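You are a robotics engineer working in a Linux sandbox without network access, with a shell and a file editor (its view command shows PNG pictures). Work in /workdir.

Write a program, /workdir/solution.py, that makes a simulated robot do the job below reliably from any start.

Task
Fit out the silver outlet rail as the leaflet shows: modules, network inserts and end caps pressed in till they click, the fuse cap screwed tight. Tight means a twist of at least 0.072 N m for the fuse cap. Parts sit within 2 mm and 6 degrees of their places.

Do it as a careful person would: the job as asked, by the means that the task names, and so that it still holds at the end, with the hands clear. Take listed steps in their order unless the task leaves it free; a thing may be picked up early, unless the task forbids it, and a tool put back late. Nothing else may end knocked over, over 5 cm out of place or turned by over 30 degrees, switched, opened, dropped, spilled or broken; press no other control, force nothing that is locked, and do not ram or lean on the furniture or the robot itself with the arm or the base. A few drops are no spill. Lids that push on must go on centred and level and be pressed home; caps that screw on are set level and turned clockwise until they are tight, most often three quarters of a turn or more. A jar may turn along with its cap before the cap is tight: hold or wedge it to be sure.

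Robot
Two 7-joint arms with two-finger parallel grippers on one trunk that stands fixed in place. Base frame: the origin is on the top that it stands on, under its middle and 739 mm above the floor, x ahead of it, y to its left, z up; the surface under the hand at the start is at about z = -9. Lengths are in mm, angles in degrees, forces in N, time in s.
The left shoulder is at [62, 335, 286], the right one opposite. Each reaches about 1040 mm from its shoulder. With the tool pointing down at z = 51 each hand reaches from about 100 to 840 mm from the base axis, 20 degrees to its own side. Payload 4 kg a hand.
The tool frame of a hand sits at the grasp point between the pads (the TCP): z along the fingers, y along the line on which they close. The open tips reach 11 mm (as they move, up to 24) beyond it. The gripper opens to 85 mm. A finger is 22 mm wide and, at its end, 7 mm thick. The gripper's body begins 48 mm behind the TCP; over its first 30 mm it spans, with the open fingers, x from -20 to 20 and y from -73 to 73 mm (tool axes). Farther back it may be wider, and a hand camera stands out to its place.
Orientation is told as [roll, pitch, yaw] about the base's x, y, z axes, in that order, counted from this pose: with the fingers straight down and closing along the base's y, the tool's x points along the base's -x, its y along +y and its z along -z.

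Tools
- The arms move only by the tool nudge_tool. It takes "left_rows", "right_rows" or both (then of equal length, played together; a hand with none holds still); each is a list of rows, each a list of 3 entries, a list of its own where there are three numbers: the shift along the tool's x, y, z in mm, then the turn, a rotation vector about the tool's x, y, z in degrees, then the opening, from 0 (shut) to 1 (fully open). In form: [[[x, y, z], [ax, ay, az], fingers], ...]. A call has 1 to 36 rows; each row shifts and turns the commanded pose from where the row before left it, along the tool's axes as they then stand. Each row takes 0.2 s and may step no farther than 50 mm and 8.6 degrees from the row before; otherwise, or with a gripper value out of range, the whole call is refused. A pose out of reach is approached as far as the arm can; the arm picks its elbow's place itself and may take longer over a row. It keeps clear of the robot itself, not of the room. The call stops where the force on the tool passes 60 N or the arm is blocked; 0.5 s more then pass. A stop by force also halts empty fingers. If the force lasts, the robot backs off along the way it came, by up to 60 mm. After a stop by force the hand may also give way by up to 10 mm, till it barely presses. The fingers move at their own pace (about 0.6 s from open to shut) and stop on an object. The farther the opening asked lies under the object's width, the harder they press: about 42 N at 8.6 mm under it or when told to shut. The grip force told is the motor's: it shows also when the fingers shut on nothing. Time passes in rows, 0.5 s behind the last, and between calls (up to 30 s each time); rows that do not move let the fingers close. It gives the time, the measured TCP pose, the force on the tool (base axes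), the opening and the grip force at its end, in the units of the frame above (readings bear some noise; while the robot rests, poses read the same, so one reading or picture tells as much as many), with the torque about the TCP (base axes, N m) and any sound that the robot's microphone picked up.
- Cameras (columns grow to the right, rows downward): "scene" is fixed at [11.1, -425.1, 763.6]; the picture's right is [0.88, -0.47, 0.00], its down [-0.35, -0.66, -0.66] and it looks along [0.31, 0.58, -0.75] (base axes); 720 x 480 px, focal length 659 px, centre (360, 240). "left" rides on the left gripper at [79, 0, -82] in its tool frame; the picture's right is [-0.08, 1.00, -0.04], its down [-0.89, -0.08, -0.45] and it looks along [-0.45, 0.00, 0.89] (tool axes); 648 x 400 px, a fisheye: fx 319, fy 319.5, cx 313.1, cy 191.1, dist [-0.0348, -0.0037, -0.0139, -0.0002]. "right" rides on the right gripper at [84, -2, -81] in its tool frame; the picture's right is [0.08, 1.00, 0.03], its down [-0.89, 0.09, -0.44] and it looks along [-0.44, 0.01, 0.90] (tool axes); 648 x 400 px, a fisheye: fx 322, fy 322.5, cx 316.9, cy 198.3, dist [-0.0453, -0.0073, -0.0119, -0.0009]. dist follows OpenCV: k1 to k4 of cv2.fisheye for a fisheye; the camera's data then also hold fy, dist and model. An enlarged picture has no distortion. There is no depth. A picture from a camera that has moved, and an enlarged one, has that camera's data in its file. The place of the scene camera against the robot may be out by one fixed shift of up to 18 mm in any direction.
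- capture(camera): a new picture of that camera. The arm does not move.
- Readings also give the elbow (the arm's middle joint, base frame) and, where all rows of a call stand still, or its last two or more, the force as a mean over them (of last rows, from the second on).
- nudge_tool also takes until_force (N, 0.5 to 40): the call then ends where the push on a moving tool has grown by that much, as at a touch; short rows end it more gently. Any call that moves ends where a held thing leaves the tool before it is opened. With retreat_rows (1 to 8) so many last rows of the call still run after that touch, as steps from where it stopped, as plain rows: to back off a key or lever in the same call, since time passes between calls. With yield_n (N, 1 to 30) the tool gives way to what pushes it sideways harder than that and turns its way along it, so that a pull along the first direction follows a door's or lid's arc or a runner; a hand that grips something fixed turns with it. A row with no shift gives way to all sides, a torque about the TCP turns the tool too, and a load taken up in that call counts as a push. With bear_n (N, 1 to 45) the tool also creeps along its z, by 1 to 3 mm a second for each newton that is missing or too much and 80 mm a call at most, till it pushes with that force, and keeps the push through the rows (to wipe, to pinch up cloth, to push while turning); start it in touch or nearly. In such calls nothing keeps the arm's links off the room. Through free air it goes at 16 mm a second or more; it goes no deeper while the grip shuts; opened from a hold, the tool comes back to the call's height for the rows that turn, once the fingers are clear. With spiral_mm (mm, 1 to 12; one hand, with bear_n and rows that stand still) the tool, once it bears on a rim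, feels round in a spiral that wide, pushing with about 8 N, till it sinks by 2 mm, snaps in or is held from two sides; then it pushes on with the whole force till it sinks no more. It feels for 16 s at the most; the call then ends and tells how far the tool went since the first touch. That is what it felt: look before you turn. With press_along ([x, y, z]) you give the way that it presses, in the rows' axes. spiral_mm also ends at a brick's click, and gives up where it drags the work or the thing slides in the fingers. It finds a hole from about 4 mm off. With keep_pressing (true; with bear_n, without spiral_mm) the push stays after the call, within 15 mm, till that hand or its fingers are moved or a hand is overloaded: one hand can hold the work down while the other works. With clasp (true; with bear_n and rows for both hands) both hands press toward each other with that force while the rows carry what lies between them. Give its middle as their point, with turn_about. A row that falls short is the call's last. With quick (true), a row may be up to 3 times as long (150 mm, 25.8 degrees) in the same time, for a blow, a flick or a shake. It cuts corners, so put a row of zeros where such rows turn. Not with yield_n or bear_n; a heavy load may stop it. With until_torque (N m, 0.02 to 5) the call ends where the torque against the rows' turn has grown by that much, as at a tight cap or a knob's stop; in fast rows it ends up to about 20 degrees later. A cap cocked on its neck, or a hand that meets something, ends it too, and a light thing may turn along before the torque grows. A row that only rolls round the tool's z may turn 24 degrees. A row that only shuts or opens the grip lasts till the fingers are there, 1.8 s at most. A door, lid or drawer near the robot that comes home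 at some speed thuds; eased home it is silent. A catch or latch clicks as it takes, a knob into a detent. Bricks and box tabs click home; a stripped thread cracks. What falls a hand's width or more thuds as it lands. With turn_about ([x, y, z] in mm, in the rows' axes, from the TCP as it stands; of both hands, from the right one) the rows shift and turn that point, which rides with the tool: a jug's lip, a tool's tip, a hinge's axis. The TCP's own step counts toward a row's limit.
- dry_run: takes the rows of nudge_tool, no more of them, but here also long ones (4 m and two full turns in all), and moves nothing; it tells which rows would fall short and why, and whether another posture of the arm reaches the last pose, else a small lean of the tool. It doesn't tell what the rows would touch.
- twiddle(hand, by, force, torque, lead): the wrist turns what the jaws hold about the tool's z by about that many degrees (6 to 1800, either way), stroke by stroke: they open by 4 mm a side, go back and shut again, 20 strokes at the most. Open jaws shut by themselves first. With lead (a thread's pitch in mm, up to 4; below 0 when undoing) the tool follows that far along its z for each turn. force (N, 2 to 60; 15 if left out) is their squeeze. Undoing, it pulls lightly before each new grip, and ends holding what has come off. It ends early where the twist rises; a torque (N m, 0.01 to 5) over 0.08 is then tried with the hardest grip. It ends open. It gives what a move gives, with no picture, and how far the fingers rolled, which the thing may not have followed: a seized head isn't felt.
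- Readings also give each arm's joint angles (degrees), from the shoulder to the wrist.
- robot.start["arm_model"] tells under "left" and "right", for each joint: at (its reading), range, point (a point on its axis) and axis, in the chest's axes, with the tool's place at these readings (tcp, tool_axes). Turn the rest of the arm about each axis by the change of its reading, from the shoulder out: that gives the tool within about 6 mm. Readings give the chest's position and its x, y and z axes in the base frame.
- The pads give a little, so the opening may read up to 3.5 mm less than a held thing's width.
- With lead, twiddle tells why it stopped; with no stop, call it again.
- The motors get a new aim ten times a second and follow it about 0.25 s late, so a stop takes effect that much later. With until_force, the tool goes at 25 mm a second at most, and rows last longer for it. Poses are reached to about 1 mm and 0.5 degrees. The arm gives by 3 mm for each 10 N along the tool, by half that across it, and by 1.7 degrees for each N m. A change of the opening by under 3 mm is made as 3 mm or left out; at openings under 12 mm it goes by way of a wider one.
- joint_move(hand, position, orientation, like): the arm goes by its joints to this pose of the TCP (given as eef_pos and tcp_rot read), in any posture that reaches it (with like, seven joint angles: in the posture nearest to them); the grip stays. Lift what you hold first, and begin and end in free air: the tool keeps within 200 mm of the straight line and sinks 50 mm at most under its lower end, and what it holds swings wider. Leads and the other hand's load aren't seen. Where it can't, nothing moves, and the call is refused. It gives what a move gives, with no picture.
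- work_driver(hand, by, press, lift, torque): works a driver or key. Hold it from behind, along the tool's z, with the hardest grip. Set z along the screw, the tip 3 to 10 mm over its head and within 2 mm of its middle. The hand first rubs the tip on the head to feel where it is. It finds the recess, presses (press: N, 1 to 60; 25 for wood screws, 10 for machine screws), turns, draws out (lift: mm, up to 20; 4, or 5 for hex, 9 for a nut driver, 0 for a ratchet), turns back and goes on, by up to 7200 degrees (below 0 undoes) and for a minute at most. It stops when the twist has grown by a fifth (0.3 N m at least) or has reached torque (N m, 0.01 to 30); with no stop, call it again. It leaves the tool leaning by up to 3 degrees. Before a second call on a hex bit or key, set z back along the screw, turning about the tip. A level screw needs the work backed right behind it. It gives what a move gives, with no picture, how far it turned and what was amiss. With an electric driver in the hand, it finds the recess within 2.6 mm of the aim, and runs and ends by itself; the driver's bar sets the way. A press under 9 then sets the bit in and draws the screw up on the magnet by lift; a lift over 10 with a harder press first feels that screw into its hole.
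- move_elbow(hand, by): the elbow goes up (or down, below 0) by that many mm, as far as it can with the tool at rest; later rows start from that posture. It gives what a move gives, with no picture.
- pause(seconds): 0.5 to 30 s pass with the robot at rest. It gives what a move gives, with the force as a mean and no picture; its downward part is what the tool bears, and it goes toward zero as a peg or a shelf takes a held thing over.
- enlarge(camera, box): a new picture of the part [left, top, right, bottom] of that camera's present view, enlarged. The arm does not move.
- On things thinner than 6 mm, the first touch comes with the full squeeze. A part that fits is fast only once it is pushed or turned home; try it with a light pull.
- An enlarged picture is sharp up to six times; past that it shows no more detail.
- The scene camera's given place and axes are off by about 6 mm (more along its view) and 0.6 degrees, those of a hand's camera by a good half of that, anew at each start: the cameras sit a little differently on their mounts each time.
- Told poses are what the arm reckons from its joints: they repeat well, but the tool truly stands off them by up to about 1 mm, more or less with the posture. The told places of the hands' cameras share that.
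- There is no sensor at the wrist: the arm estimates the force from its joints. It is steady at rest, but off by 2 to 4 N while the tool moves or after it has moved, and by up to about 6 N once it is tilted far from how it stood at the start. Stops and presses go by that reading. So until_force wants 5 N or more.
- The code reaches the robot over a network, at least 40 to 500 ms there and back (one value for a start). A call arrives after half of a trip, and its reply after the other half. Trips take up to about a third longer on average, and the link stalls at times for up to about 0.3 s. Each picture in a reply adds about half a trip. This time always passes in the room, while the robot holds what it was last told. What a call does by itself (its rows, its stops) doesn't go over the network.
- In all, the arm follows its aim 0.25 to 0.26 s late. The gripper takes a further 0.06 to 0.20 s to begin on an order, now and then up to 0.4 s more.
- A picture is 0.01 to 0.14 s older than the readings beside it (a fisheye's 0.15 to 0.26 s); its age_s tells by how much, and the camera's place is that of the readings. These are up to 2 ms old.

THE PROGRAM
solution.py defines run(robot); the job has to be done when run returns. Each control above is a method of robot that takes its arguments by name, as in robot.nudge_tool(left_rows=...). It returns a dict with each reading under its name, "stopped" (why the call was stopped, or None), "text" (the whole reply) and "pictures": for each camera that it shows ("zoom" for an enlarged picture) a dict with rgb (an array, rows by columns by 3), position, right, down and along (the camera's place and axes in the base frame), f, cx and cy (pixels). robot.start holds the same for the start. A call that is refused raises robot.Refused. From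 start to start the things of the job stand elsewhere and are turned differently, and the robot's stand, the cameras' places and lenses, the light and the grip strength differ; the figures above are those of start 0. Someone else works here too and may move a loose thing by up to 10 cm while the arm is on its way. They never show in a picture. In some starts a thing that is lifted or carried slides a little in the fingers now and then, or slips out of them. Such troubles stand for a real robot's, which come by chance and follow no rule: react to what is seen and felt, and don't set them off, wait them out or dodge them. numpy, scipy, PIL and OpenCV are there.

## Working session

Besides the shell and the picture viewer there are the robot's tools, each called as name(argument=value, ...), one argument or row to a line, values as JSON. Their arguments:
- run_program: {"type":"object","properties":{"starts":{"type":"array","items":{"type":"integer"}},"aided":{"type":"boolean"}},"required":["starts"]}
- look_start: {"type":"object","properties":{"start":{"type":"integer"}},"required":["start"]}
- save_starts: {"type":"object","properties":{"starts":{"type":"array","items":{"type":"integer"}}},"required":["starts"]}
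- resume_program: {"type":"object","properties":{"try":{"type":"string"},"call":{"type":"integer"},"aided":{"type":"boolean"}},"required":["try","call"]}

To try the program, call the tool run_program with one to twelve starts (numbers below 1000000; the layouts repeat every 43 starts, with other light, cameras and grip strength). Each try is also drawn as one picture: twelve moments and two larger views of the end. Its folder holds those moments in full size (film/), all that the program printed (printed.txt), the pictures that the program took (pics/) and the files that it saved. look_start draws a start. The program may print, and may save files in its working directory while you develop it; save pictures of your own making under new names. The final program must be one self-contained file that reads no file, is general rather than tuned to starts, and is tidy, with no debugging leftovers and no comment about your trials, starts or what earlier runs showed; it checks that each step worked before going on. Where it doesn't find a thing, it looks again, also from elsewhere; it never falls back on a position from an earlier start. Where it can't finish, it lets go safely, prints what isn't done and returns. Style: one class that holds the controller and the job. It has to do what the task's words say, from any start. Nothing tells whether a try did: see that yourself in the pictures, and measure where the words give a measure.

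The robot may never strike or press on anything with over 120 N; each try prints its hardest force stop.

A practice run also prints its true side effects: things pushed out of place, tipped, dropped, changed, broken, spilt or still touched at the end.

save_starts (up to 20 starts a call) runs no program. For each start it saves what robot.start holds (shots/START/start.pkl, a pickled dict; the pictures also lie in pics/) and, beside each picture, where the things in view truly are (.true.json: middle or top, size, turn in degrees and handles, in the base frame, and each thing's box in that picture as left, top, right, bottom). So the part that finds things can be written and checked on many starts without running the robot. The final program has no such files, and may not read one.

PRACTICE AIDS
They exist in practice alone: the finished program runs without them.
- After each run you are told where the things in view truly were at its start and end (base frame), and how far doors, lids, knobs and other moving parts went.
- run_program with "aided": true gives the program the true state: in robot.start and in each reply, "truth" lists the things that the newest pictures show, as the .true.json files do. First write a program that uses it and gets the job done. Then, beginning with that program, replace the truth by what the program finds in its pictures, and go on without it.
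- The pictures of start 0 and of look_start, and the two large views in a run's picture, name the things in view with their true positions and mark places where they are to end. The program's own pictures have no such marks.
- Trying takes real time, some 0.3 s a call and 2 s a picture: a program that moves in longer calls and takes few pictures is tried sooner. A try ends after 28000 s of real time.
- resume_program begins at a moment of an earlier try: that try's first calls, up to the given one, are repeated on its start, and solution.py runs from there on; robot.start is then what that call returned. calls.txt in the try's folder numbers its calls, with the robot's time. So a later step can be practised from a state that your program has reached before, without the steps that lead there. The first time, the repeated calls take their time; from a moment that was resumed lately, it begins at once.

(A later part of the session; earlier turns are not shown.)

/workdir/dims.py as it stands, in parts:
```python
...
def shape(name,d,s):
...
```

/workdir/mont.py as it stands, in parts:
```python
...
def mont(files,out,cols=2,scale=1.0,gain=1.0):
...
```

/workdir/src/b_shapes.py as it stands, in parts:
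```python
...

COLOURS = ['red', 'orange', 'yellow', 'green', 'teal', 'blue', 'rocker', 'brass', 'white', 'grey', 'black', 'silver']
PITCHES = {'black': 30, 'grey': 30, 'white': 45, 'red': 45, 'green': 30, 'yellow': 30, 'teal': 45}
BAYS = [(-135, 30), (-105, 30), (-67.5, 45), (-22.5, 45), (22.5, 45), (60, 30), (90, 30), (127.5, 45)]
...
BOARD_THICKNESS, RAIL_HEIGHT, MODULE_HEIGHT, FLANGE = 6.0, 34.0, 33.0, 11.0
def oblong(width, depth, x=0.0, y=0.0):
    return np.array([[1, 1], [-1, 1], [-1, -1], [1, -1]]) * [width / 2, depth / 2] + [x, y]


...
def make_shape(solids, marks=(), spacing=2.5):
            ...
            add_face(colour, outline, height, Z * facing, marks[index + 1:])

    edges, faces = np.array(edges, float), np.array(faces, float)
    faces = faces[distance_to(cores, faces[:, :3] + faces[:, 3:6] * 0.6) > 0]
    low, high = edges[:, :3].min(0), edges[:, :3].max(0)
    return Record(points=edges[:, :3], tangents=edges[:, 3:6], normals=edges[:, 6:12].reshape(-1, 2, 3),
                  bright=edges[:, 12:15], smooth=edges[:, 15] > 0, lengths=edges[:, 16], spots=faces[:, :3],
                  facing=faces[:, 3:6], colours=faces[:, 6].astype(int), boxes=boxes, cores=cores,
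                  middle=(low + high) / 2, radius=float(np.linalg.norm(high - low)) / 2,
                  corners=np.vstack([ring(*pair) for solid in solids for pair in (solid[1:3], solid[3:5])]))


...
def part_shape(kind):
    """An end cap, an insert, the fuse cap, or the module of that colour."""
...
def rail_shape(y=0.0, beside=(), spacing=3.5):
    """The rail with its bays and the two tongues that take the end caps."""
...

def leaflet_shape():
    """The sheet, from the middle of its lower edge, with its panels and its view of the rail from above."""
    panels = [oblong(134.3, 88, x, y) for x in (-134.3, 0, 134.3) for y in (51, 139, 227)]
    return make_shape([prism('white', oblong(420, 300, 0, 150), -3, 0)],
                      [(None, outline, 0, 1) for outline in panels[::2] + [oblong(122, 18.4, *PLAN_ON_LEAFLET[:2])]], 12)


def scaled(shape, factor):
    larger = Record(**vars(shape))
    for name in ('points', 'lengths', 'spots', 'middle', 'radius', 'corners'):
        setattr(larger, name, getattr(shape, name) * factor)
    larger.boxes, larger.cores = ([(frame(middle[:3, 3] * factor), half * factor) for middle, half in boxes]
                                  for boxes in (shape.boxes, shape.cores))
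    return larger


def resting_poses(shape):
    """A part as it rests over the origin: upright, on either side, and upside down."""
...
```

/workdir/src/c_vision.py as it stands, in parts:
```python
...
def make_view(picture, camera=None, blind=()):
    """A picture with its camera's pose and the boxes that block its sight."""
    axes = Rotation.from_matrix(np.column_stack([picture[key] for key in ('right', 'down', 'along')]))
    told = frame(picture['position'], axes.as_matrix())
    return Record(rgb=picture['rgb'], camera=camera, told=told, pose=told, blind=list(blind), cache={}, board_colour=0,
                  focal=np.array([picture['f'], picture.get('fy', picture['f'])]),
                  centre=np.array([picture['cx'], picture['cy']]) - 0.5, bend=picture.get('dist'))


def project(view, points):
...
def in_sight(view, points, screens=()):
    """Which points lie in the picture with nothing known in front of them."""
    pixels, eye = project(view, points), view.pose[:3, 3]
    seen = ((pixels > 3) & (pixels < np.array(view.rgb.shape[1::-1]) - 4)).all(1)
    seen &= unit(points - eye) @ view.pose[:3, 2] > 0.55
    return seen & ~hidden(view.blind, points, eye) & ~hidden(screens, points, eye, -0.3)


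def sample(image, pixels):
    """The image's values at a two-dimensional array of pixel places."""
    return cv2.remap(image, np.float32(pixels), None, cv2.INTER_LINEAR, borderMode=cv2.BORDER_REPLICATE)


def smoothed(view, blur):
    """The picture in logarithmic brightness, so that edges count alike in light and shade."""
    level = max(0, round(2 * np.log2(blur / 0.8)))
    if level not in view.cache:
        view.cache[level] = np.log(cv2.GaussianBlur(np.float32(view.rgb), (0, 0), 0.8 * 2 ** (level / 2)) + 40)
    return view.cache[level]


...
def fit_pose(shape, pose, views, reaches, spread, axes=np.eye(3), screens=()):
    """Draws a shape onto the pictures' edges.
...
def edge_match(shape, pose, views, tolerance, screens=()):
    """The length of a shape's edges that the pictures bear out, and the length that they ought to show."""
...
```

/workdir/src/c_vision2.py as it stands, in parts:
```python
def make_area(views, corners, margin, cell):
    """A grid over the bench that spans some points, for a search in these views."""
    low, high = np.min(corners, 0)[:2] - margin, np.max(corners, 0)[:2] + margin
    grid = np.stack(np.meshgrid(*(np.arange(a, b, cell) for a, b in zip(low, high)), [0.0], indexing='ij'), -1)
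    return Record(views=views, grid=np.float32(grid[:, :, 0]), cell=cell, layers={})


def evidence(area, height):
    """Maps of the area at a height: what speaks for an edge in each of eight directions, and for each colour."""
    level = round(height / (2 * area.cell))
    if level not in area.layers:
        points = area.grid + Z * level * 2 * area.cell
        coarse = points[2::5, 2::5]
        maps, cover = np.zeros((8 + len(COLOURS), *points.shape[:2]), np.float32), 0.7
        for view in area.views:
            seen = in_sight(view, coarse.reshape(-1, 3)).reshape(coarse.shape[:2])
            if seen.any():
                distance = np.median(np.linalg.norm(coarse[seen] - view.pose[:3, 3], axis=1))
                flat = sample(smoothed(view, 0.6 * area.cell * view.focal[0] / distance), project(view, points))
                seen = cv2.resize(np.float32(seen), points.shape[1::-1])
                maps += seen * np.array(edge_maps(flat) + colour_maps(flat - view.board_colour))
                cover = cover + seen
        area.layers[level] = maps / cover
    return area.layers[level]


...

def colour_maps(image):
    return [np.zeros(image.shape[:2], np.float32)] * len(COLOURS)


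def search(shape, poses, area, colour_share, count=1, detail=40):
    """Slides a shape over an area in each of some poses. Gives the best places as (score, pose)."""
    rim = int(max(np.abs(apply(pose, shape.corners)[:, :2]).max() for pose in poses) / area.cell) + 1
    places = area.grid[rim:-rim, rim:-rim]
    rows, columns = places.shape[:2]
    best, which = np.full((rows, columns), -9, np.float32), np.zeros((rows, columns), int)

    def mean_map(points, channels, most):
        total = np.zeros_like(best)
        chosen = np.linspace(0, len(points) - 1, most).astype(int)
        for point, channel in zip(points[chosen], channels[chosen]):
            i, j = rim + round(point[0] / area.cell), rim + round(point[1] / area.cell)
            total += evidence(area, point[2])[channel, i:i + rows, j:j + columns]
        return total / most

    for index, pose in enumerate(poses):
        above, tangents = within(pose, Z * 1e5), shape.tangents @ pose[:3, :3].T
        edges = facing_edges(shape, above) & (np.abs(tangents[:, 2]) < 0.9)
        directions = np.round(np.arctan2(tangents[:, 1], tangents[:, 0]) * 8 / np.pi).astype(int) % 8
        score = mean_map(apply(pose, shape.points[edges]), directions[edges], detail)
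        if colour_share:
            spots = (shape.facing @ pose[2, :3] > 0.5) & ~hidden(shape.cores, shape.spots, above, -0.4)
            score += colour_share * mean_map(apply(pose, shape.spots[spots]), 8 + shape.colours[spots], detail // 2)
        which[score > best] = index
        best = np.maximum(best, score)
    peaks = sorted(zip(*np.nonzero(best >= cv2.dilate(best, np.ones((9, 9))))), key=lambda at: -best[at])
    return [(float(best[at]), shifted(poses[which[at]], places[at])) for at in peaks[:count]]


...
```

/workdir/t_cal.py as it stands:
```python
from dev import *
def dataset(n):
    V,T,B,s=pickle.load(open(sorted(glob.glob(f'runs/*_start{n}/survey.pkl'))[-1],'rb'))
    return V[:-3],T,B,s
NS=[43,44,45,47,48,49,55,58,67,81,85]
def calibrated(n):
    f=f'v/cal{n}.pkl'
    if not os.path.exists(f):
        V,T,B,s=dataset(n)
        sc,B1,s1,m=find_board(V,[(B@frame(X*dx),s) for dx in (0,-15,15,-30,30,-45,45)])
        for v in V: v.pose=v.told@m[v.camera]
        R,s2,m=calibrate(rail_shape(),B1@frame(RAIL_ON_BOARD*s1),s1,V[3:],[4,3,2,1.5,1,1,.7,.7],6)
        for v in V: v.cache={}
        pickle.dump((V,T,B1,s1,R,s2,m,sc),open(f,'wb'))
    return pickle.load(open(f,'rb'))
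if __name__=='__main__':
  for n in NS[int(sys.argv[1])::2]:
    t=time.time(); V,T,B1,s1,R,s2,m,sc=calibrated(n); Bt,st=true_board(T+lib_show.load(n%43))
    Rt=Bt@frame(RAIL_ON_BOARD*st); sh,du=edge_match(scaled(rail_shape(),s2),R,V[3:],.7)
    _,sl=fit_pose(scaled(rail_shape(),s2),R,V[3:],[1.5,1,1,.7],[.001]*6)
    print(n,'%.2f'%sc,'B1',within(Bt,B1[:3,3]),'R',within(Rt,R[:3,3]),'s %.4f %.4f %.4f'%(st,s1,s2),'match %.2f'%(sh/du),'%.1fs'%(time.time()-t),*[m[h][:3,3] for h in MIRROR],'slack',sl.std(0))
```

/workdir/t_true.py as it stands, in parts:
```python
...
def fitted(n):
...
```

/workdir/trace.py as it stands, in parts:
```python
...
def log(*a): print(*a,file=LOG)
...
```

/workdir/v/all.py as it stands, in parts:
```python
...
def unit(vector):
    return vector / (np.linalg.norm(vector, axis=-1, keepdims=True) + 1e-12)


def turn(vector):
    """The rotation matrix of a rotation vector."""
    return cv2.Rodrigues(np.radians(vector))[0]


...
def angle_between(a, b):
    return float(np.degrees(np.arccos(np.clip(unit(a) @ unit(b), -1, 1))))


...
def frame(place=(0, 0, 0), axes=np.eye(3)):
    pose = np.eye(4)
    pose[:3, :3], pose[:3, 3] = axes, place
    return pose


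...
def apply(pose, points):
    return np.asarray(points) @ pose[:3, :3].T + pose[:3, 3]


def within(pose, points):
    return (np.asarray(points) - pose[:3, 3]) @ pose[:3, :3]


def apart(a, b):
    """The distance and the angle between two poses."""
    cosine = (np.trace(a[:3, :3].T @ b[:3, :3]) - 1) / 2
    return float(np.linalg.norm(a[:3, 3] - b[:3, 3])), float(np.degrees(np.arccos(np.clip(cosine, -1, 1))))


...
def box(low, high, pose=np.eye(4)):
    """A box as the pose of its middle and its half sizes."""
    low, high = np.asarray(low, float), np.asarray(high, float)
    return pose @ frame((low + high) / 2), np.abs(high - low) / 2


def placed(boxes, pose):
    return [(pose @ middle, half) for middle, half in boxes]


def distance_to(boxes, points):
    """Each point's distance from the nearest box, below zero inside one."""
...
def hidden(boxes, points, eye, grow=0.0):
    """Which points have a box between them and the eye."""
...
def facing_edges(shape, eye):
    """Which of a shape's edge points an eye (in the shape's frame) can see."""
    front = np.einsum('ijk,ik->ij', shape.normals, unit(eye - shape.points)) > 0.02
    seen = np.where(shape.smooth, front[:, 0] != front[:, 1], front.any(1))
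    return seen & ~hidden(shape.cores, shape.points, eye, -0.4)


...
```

View /workdir/v/a.png

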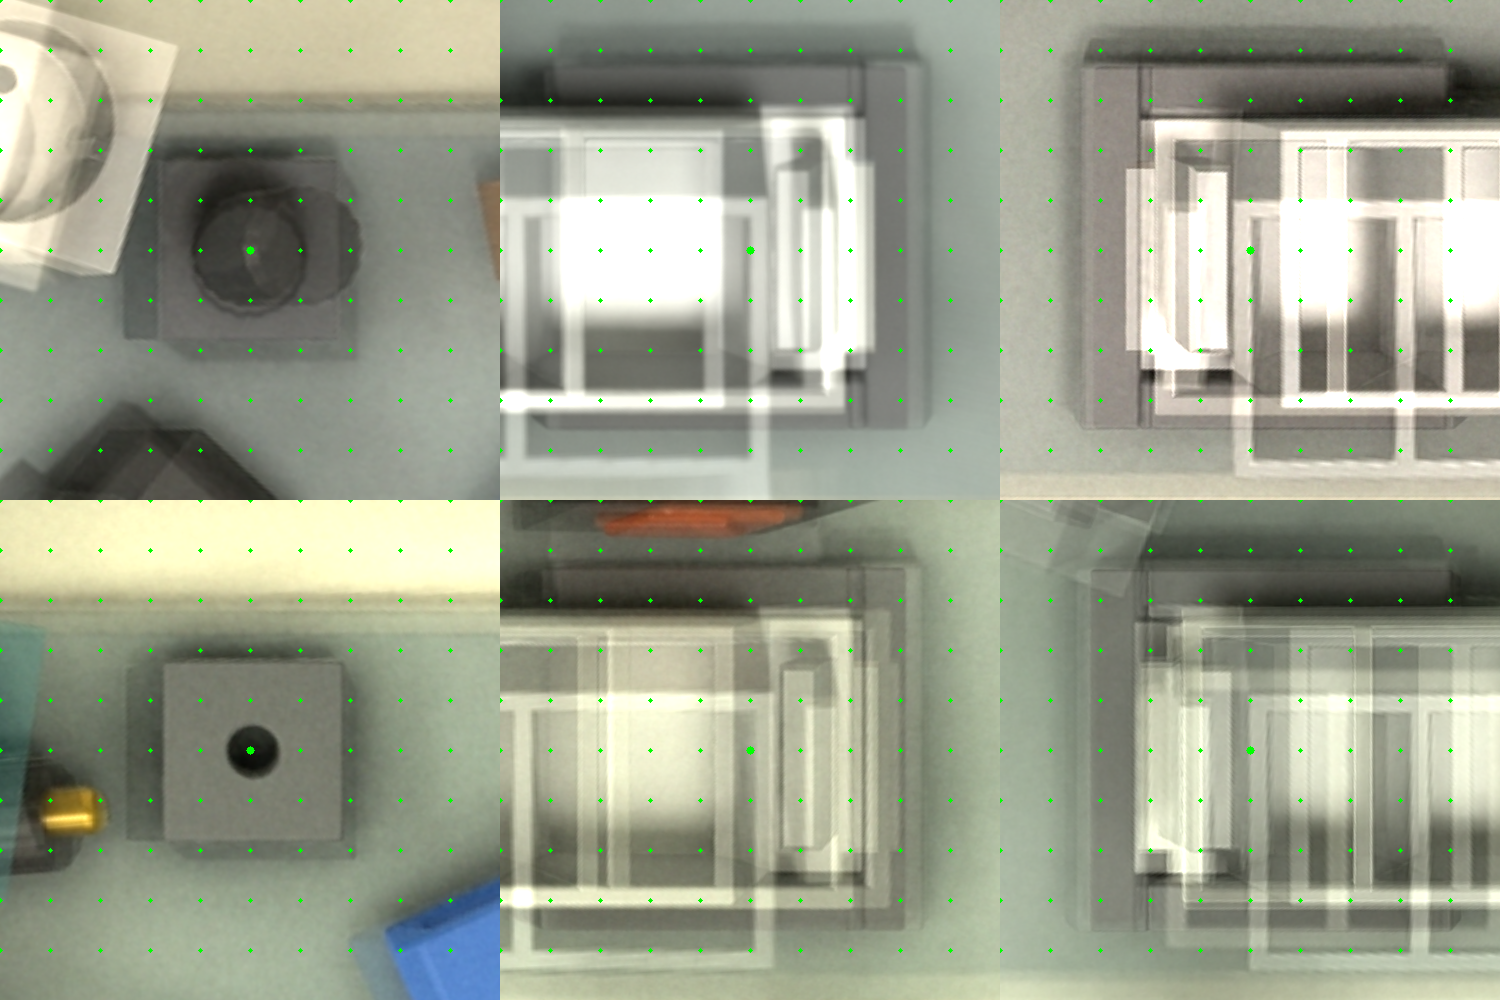

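```bash
cd /workdir && python - <<'E'
p='/workdir/src/b_shapes.py'; t=open(p).read()
t=t.replace("""COLOURS = ['red', 'orange', 'yellow', 'green', 'teal', 'blue', 'rocker', 'brass', 'white', 'grey', 'black', 'silver']
""","""HUES = {'red': (4, 11), 'rocker': (15, 13), 'orange': (25, 11), 'brass': (42, 14), 'yellow': (49, 14),
        'green': (130, 25), 'teal': (183, 18), 'blue': (222, 18)}
SHADES = {'white': (0.6, 1.5), 'silver': (0.3, 1.5), 'grey': (0.05, 0.35), 'black': (-2.0, -0.3)}
COLOURS = [*HUES, *SHADES]
""")
t=t.replace("""def leaflet_shape():""","""def board_boxes():
    \"\"\"The board itself, the fuse cap's stand and the rail's two holders.\"\"\"
    spans = [([-270, -130, -BOARD_THICKNESS], [270, 130, 0]), ([107, 82, 0], [143, 118, 12])]
    return [box(*span) for span in spans + [([110 * side, -112, 0], [182 * side, -38, 12]) for side in (-1, 1)]]


def leaflet_shape():""")
t=t.replace("""def scaled(shape, factor):""","""def enlarged(boxes, factor):
    return [(frame(middle[:3, 3] * factor), half * factor) for middle, half in boxes]


def scaled(shape, factor):""")
t=t.replace("""    larger.boxes, larger.cores = ([(frame(middle[:3, 3] * factor), half * factor) for middle, half in boxes]
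                                  for boxes in (shape.boxes, shape.cores))
""","""    larger.boxes, larger.cores = enlarged(shape.boxes, factor), enlarged(shape.cores, factor)
""")
t=t.replace("middle=(low + high) / 2, radius=","patch=spacing ** 2, round=len(solids[0][1]) > 4, middle=(low + high) / 2,\n                  radius=")
t+='''

def differing(shape, a, b):
    """The distance and the angle between two poses of a part, which is alike when turned half round."""
    angle = angle_between(a[:3, 2], b[:3, 2]) if shape.round else min(
        apart(a @ frame(axes=turn(Z * yaw)), b)[1] for yaw in (0, 180))
    return float(np.linalg.norm(apply(a, shape.middle) - apply(b, shape.middle))), angle
'''
open(p,'w').write(t)
p='/workdir/src/c_vision.py'; t=open(p).read()
t=t.replace("board_colour=0","grey=np.float32([80, 78, 70])")
t+='''

def colour_scores(view, samples, shade=0.0):
    """How well samples of a smoothed picture match each colour, measured against the board's grey."""
    red, green, blue = np.moveaxis(np.maximum(np.exp(samples) - 40, 0) / view.grey, -1, 0)
    warm, fresh, peak = red - (green + blue) / 2, 0.866 * (green - blue), np.maximum(np.maximum(red, green), blue)
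    hue, brightness = np.degrees(np.arctan2(fresh, warm)), np.log(peak + 0.1) + shade
    vivid = np.clip(np.hypot(warm, fresh) / (peak + 0.15) * 7 - 0.8, 0, 1)
    scores = [vivid * np.exp(-np.square(((hue - middle + 180) % 360 - 180) / width)) for middle, width in HUES.values()]
    return scores + [(1 - vivid) * np.exp(-np.square((brightness - brightness.clip(*span)) / 0.25))
                     for span in SHADES.values()]


def colour_match(shape, pose, views, screens=()):
    """The area of a shape's faces that shows in the right colour, and the area that ought to."""
    shown, due = 0.0, 0.0
    points, normals = apply(pose, shape.spots), shape.facing @ pose[:3, :3].T
    for view in views:
        eye = view.pose[:3, 3]
        areas = shape.patch * (normals * unit(eye - points)).sum(1)
        seen = (areas > 0.15 * shape.patch) & in_sight(view, points, screens)
        seen &= ~hidden(shape.cores, shape.spots, within(pose, eye), -0.4)
        if seen.any():
            samples = sample(smoothed(view, 0.8), project(view, points[seen])[None])[0]
            scores = np.array(colour_scores(view, samples, 0.55 * (1 - normals[seen, 2].clip(0, 1))))
            shown += areas[seen] @ scores[shape.colours[seen], np.arange(seen.sum())]
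            due += areas[seen].sum()
    return shown, due


def judge(shape, pose, views, screens=(), tolerance=1.0):
    """A pose with the shares of its edges and colours that the pictures bear out, and its weight of evidence."""
    edges, edges_due = edge_match(shape, pose, views, tolerance, screens)
    faces, faces_due = colour_match(shape, pose, views, screens)
    return Record(pose=pose, edges=edges / (edges_due + 10), colours=faces / (faces_due + 10),
                  weight=edges - 0.45 * edges_due + 0.15 * (faces - 0.7 * faces_due))
'''
open(p,'w').write(t)
p='/workdir/src/c_vision2.py'; t=open(p).read()
a=t.index("def colour_maps("); b=t.index("def search(")
t=t[:a]+t[b:]
t=t.replace("colour_maps(flat - view.board_colour)","colour_scores(view, flat)")
t+='''

def sightings(shape, views, area, others):
    """The ways in which a part may lie in an area, clear of other things' boxes, the likeliest first."""
    def is_clear(pose):
        return np.mean(distance_to(others, apply(pose, 0.6 * shape.spots + 0.4 * shape.middle)) < 0) < 0.2

    guesses = []
    for rest, sweep in zip(resting_poses(shape), (90, 360, 0, 90) if shape.round else (180, 360, 360, 180)):
        for first in range(0, sweep, 90):
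            poses = [frame(axes=turn(Z * yaw)) @ rest for yaw in range(first, first + 90, 10)]
            guesses += [guess for guess in search(shape, poses, area, 0.5, 12) if is_clear(guess[1])][:3]
    guesses.sort(key=lambda guess: -guess[0])
    found = []
    for score, pose in guesses[:16]:
        if score > guesses[0][0] - 0.25:
            middle = apply(pose, shape.middle)
            near = [other for other in others if distance_to([other], middle) < 80]
            showing = [view for view in views if in_sight(view, middle[None])[0]]
            pose, _ = fit_pose(shape, pose, showing, [5, 4, 3, 2, 1.5, 1.2], [4, 4, 3, 6, 6, 10], screens=near)
            if is_clear(pose):
                found.append(judge(shape, pose, showing, near))
    return sorted(found, key=lambda sighting: -sighting.weight)
'''
open(p,'w').write(t)
E
cat > t_det.py <<'E'
from t_true import *
KINDS=['red','green','yellow','teal','end cap','end cap','white','white','black','insert','insert','grey','fuse cap']
for n in NS[int(sys.argv[1])::2]:
    V,T,B,s1,R,s,m,_=calibrated(n); V=V[3:]; t0=time.time(); F=fitted(n)
    G=apply(B,np.mgrid[-255:256:15,-30:121:15,0:1].reshape(3,-1).T*s)
    for v in V:
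        ok=in_sight(v,G)
        if ok.sum()>10: v.grey=np.float32((np.exp(np.median(sample(smoothed(v,2),project(v,G[ok])[None])[0],0))-40)*[1.06,1,1])
    others=placed(enlarged(board_boxes(),s),B)+placed(scaled(rail_shape(),s).boxes,R)
    area=make_area([v for v in V if v.pose[2,3]>250],apply(B,np.c_[oblong(640,320,-15,35),np.zeros(4)]),50,2)
    area.grid[...,2]=B[2,3]-6*s*np.clip(distance_to(placed([box([-255*s,-115*s,-99],[255*s,115*s,99])],B),area.grid)/30,0,1)
    out=[]
    for k in KINDS:
        sh=scaled(part_shape(k),s); S=sightings(sh,V,area,others); b=S[0]
        d,a=min(differing(sh,b.pose,p) for k2,t,p,_,_ in F if k2==k)
        riv=[x for x in S if differing(sh,x.pose,b.pose)[1]>30 and differing(sh,x.pose,b.pose)[0]<20]
        far=[x for x in S if min(differing(sh,x.pose,p)[0] for k2,t,p,_,_ in F if k2==k)>20]
        out.append('%s%s %.2f %.2f %d/%s%s;'%(k[:4],' ERR %.0f %.0f'%(d,a) if d>1.5 or a>6 else '',b.edges,b.colours,b.weight,'%d'%riv[0].weight if riv else '-',' far %.2f %.2f'%(far[0].edges,far[0].colours) if far else ''))
        others=others+placed(sh.cores,b.pose)
    print(n,'%.0fs'%(time.time()-t0),*out,flush=True)
E
python t_det.py 0 & python t_det.py 1; wait
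```

```text
43 18s red 0.79 0.88 451/107 far 0.71 0.00; gree 0.71 0.94 946/-188 far 0.44 0.58; yell 0.72 0.99 658/103; teal 0.72 0.91 724/-13; end  0.68 0.97 816/748; end  0.66 0.96 201/171; whit 0.71 0.93 773/-; whit 0.72 0.96 727/-127; blac 0.71 0.72 627/- far 0.26 0.60; inse ERR 1 178 0.72 0.92 240/227; inse ERR 1 179 0.68 0.93 187/186; grey 0.56 0.94 291/- far 0.25 0.81; fuse 0.63 0.82 115/-;
44 21s red 0.60 0.75 385/-204 far 0.72 0.00; gree 0.63 0.95 487/-92; yell 0.74 0.99 869/156; teal 0.67 0.93 814/-123; end  0.78 0.99 483/446; end  0.54 0.99 235/216; whit 0.72 0.90 720/-; whit 0.66 0.82 717/-; blac 0.62 0.73 538/- far 0.16 0.51; inse 0.70 0.92 210/168; inse ERR 1 178 0.71 0.87 136/134; grey 0.56 0.99 208/- far 0.25 0.79; fuse 0.61 0.94 142/-;
45 17s red 0.87 0.96 600/210; gree 0.78 0.96 667/2; yell 0.77 0.94 827/50; teal 0.76 0.95 1373/-; end  0.72 0.99 515/463; end  0.71 0.96 330/310; whit 0.82 0.93 929/-; whit 0.76 0.95 902/-; blac 0.75 0.86 762/- far 0.29 0.67; inse 0.65 0.96 148/135; inse ERR 1 179 0.68 0.91 147/135; grey 0.68 0.87 137/- far 0.28 0.58; fuse ERR 26 2 0.21 0.87 -42/-45 far 0.21 0.87;
47 17s red 0.77 0.96 1417/218; gree 0.75 0.98 990/69; yell 0.65 0.97 365/133; teal 0.75 0.95 1594/-; end  ERR 0 179 0.77 0.98 370/351; end  0.81 0.97 275/163; whit 0.75 0.98 909/-; whit 0.83 0.96 876/49; blac 0.76 0.97 807/183 far 0.26 0.67; inse 0.79 0.84 417/363; inse 0.77 0.88 328/312; grey 0.79 0.95 393/-38 far 0.46 0.71; fuse 0.70 0.85 125/-39 far 0.18 0.77;
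48 14s red 0.86 0.91 1506/227; gree 0.78 0.95 994/-; yell 0.90 0.99 429/128; teal 0.76 0.92 1097/-70; end  0.79 0.98 543/507; end  0.78 0.97 509/486; whit 0.84 0.93 1395/-; whit 0.83 0.96 1117/-; blac 0.79 0.93 854/224 far 0.27 0.41; inse ERR 1 180 0.83 0.77 436/273; inse 0.81 0.92 174/145; grey 0.76 0.97 676/-; fuse 0.74 0.89 230/-;
49 18s red 0.76 0.96 1020/0; gree 0.72 0.92 900/-87; yell 0.72 0.96 822/88; teal 0.73 0.93 776/115; end  0.79 0.99 571/488; end  0.76 0.99 371/340; whit 0.78 0.91 1261/-; whit 0.80 0.98 987/-; blac 0.65 0.80 674/- far 0.30 0.65; inse 0.72 0.88 289/255; inse 0.82 0.86 167/137; grey 0.65 0.86 335/-12 far 0.31 0.77; fuse ERR 180 93 0.23 0.52 -127/- far 0.23 0.52;
55 16s red 0.83 0.96 1362/372; gree 0.75 0.94 965/-106; yell 0.74 0.94 444/127; teal 0.77 0.96 1153/-; end  0.81 0.97 511/277; end  0.75 0.95 425/340; whit 0.85 0.90 1279/-; whit 0.81 0.95 865/-; blac 0.81 0.81 1070/- far 0.30 0.62; inse 0.79 0.88 204/165; inse ERR 1 180 0.74 0.82 194/185 far 0.47 0.40; grey 0.74 0.89 903/-; fuse 0.65 0.86 173/-41 far 0.27 0.54;
58 23s red 0.71 0.71 513/-121 far 0.78 0.00; gree 0.74 0.92 403/88 far 0.61 0.00; yell 0.73 0.96 1109/127; teal 0.66 0.93 655/91; end  0.72 0.98 442/394; end  0.78 0.98 374/227; whit 0.72 0.81 1047/-; whit 0.78 0.90 947/-; blac 0.72 0.88 1002/152 far 0.22 0.66; inse ERR 1 180 0.77 0.76 388/219; inse 0.83 0.85 223/211; grey 0.69 0.93 293/-77 far 0.26 0.72; fuse 0.66 0.78 119/53;
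67 18s red 0.77 0.96 1763/398; gree 0.80 0.96 1063/-33; yell 0.82 0.97 350/112; teal 0.80 0.98 1176/85; end  0.76 0.97 526/515; end  0.84 0.97 406/386; whit 0.76 0.95 955/-28; whit 0.84 0.82 722/-; blac 0.71 0.91 528/-80 far 0.31 0.76; inse ERR 1 178 0.75 0.72 289/276; inse ERR 1 176 0.78 0.66 116/100 far 0.21 0.45; grey 0.77 0.97 535/-233 far 0.24 0.83; fuse 0.68 0.72 160/- far 0.19 0.72;
81 17s red 0.77 0.90 1440/153; gree 0.72 0.95 973/-; yell 0.77 0.96 886/74; teal 0.74 0.92 838/-67; end  0.64 0.93 802/722; end  0.74 0.93 465/233; whit 0.87 0.91 756/-; whit 0.73 0.93 714/-; blac ERR 138 17 0.20 0.71 -346/-442 far 0.20 0.71; inse ERR 1 180 0.67 0.76 219/120; inse 0.79 0.91 147/112; grey ERR 122 93 0.22 0.70 -218/- far 0.22 0.70; fuse 0.58 0.73 107/-201 far 0.41 0.33;
85 16s red 0.87 0.94 1413/307; gree 0.81 0.91 941/-27; yell 0.87 0.95 1220/-; teal 0.83 0.89 975/-15; end  0.73 0.98 521/500; end  0.80 0.98 394/181; whit 0.88 0.95 1412/-; whit 0.87 0.90 739/-; blac 0.77 0.90 1145/79 far 0.29 0.61; inse 0.80 0.57 229/183; inse 0.86 0.80 221/193; grey 0.78 0.96 1100/-; fuse 0.68 0.86 181/43 far 0.25 0.56;
```

```bash
cd /workdir && cat > t_b.py <<'E'
from t_true import *
def crop(v,sh,p,r=22,size=200,dr=False):
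    c=apply(p,sh.middle); u=project(v,c); k=v.focal[0]/np.linalg.norm(c-v.pose[:3,3]); z=size/(2*r*k)
    M=np.array([[z,0,size/2-u[0]*z],[0,z,size/2-u[1]*z]]); im=cv2.warpAffine(v.rgb[...,::-1].copy(),M,(size,size),flags=cv2.INTER_CUBIC)
    if dr:
        P=apply(p,sh.points); ok=facing_edges(sh,within(p,v.pose[:3,3]))&in_sight(v,P)
        for w in project(v,P[ok])*z+M[:,2]: cv2.circle(im,(int(w[0]*16),int(w[1]*16)),12,(0,255,0),-1,cv2.LINE_AA,4)
    return im
if __name__=='__main__':
  ims=[]
  for n,kind in ((48,'insert'),(67,'insert'),(85,'insert'),(47,'end cap'),(85,'end cap')):
    V,T,B,s1,R,s,m,_=calibrated(n); row=[]
    for k,t,p,_,_ in fitted(n):
        if k==kind:
            sh=scaled(part_shape(k),s)
            row+=[crop(v,sh,p,22 if k=='insert' else 42) for v in V[3:] if in_sight(v,apply(p,sh.middle)[None])[0]][:4]
    ims+=row+[row[0]*0]*(8-len(row))
  mont(ims,'v/a.png',8,1,1.4)
E
python t_b.py
```

```text
(no output)
```

View /workdir/v/a.png

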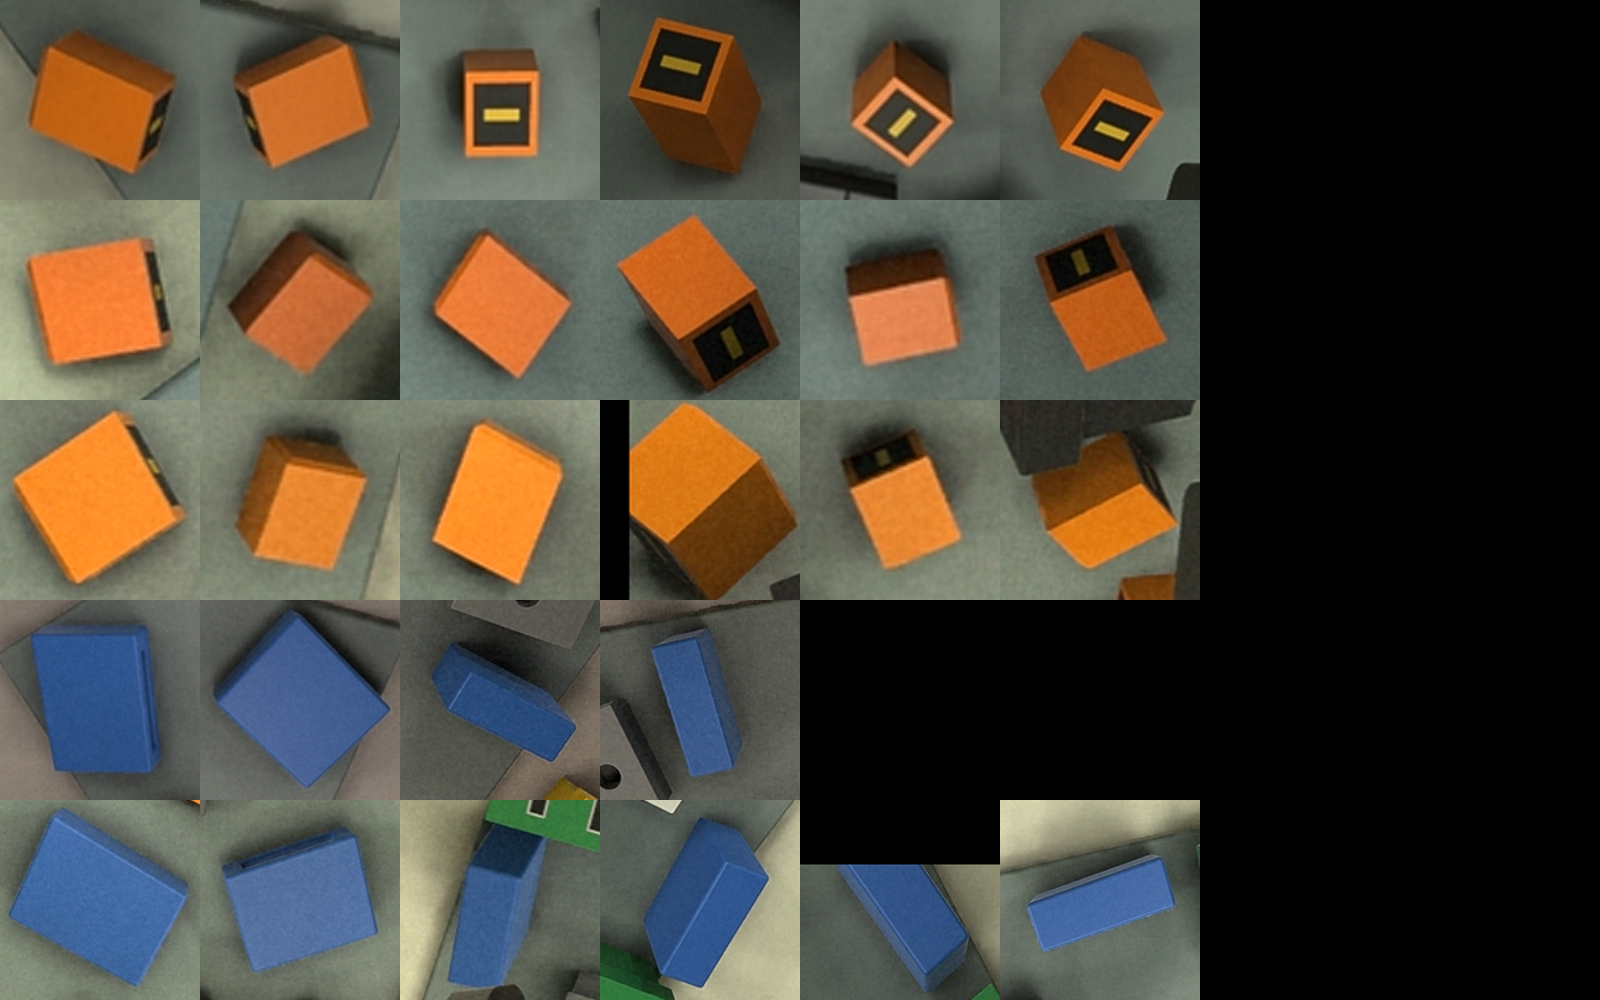

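```bash
cd /workdir && cat > t_c.py <<'E'
from t_b import *
ims=[]
for n,kind in ((45,'fuse cap'),(49,'fuse cap'),(81,'black'),(81,'grey'),(44,'grey')):
    V,T,B,s1,R,s,m,_=calibrated(n); row=[]
    others=placed(enlarged(board_boxes(),s),B)+placed(scaled(rail_shape(),s).boxes,R)
    for k,t,p,_,_ in fitted(n):
        if k==kind:
            sh=scaled(part_shape(k),s); print(n,k,within(B,apply(p,sh.middle)),within(B,t['centre']),np.mean(distance_to(others, apply(p, 0.6 * sh.spots + 0.4 * sh.middle)) < 0),[int(v.pose[2,3]) for v in V[3:] if in_sight(v,apply(p,sh.middle)[None])[0]])
            row+=[crop(v,sh,p,42,dr=True) for v in V[3:] if in_sight(v,apply(p,sh.middle)[None])[0]][:4]
    ims+=row+[row[0]*0]*(4-len(row))
mont(ims,'v/a.png',8,1,1.6)
E
python t_c.py
```

```text
45 fuse cap [134.04 107.42  14.38] [133.71 107.23  16.59] 0.21896792189679218 [314, 323, 324, 328]
49 fuse cap [117.07  93.1   12.75] [117.01  92.75  15.53] 0.18549511854951187 [322, 331, 330, 317]
81 black [113.74  58.72  14.67] [113.08  58.13  14.56] 0.0 [319, 327, 327, 331]
81 grey [-323.42   98.14   11.2 ] [-322.85   97.59   10.65] 0.0 [322, 331]
44 grey [-243.75   87.5    13.79] [-241.99   84.94   17.63] 0.0 [310, 318]
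```

View /workdir/v/a.png

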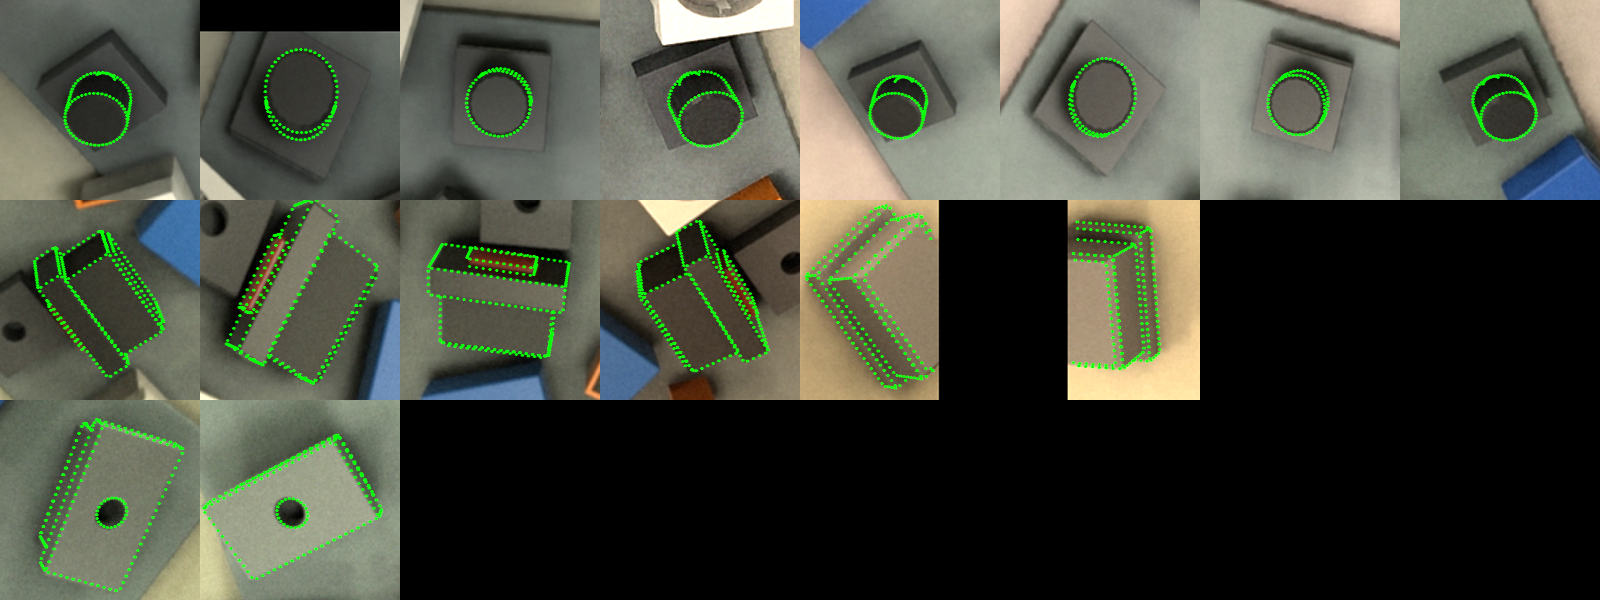

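```bash
cd /workdir && cat > t_d.py <<'E'
from t_true import *
def setup(n):
    V,T,B,s1,R,s,m,_=calibrated(n); V=V[3:]
    G=apply(B,np.mgrid[-255:256:15,-30:121:15,0:1].reshape(3,-1).T*s)
    for v in V:
        ok=in_sight(v,G); v.grey=np.float32([80,78,70])
        if ok.sum()>10: v.grey=np.float32((np.exp(np.median(sample(smoothed(v,2),project(v,G[ok])[None])[0],0))-40)*[1.06,1,1])
    others=placed(enlarged(board_boxes(),s),B)+placed(scaled(rail_shape(),s).boxes,R)
    area=make_area([v for v in V if v.pose[2,3]>250],apply(B,np.c_[oblong(680,320,-15,35),np.zeros(4)]),60,2)
    area.grid[...,2]=B[2,3]-6*s*np.clip(distance_to(placed([box([-255*s,-115*s,-99],[255*s,115*s,99])],B),area.grid)/30,0,1)
    return V,B,R,s,others,area
if __name__=='__main__':
  for n in NS[int(sys.argv[1])::2]:
    V,B,R,s,others,area=setup(n); F=fitted(n); out=[]
    others+=[b for k,t,p,_,_ in F if k not in('black','grey','fuse cap') for b in placed(scaled(part_shape(k),s).cores,p)]
    for k,t,p,_,_ in F:
        if k in('black','grey','fuse cap'):
            shape=scaled(part_shape(k),s); G=[]
            for rest, sweep in zip(resting_poses(shape), (90, 360, 0, 90) if shape.round else (180, 360, 360, 180)):
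                for first in range(0, sweep, 90):
                    poses = [frame(axes=turn(Z * yaw)) @ rest for yaw in range(first, first + 90, 10)]
                    G += [g for g in search(shape, poses, area, 0.5, 60) if np.mean(distance_to(others, apply(g[1], 0.6 * shape.spots + 0.4 * shape.middle)) < 0) < 0.3][:3]
            G.sort(key=lambda g:-g[0]); ok=[i for i,g in enumerate(G) if differing(shape,g[1],p)[0]<7 and differing(shape,g[1],p)[1]<25]; bad=[g[0] for g in G if differing(shape,g[1],p)[0]>20]
            out.append('%s rank %s %.2f vs %.2f;'%(k,ok[:1],G[ok[0]][0] if ok else -1,bad[0]))
    print(n,*out,flush=True)
    if n==81:
        E=evidence(area,28); mont([np.uint8(np.clip(x.T[::-1]*255,0,255))[...,None].repeat(3,2) for x in (E[:8].max(0)+.2,E[8+COLOURS.index('black')],E[8+COLOURS.index('grey')])],'v/a.png',3,2)
E
python t_d.py 0 & python t_d.py 1; wait
```

```text
43 black rank [0] 0.61 vs 0.60; fuse cap rank [0] 0.91 vs 0.52; grey rank [0] 0.57 vs 0.53;
44 black rank [0] 0.63 vs 0.58; fuse cap rank [0] 0.73 vs 0.48; grey rank [1] 0.60 vs 0.65;
45 black rank [0] 0.65 vs 0.59; fuse cap rank [0] 0.75 vs 0.49; grey rank [14] 0.47 vs 0.51;
47 black rank [0] 0.72 vs 0.60; fuse cap rank [0] 0.65 vs 0.54; grey rank [0] 0.71 vs 0.52;
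48 black rank [2] 0.60 vs 0.62; fuse cap rank [0] 0.75 vs 0.52; grey rank [0] 0.87 vs 0.59;
49 black rank [0] 0.70 vs 0.66; fuse cap rank [0] 0.77 vs 0.51; grey rank [8] 0.51 vs 0.55;
55 black rank [0] 0.72 vs 0.58; fuse cap rank [2] 0.51 vs 0.53; grey rank [0] 0.89 vs 0.49;
58 black rank [0] 0.67 vs 0.62; fuse cap rank [0] 0.77 vs 0.51; grey rank [0] 0.71 vs 0.62;
67 black rank [0] 0.62 vs 0.61; fuse cap rank [0] 0.75 vs 0.50; grey rank [0] 0.68 vs 0.49;
81 black rank [] -1.00 vs 0.64; fuse cap rank [0] 0.55 vs 0.51; grey rank [33] 0.42 vs 0.51;
85 black rank [0] 0.62 vs 0.59; fuse cap rank [2] 0.49 vs 0.52; grey rank [0] 0.81 vs 0.52;
```

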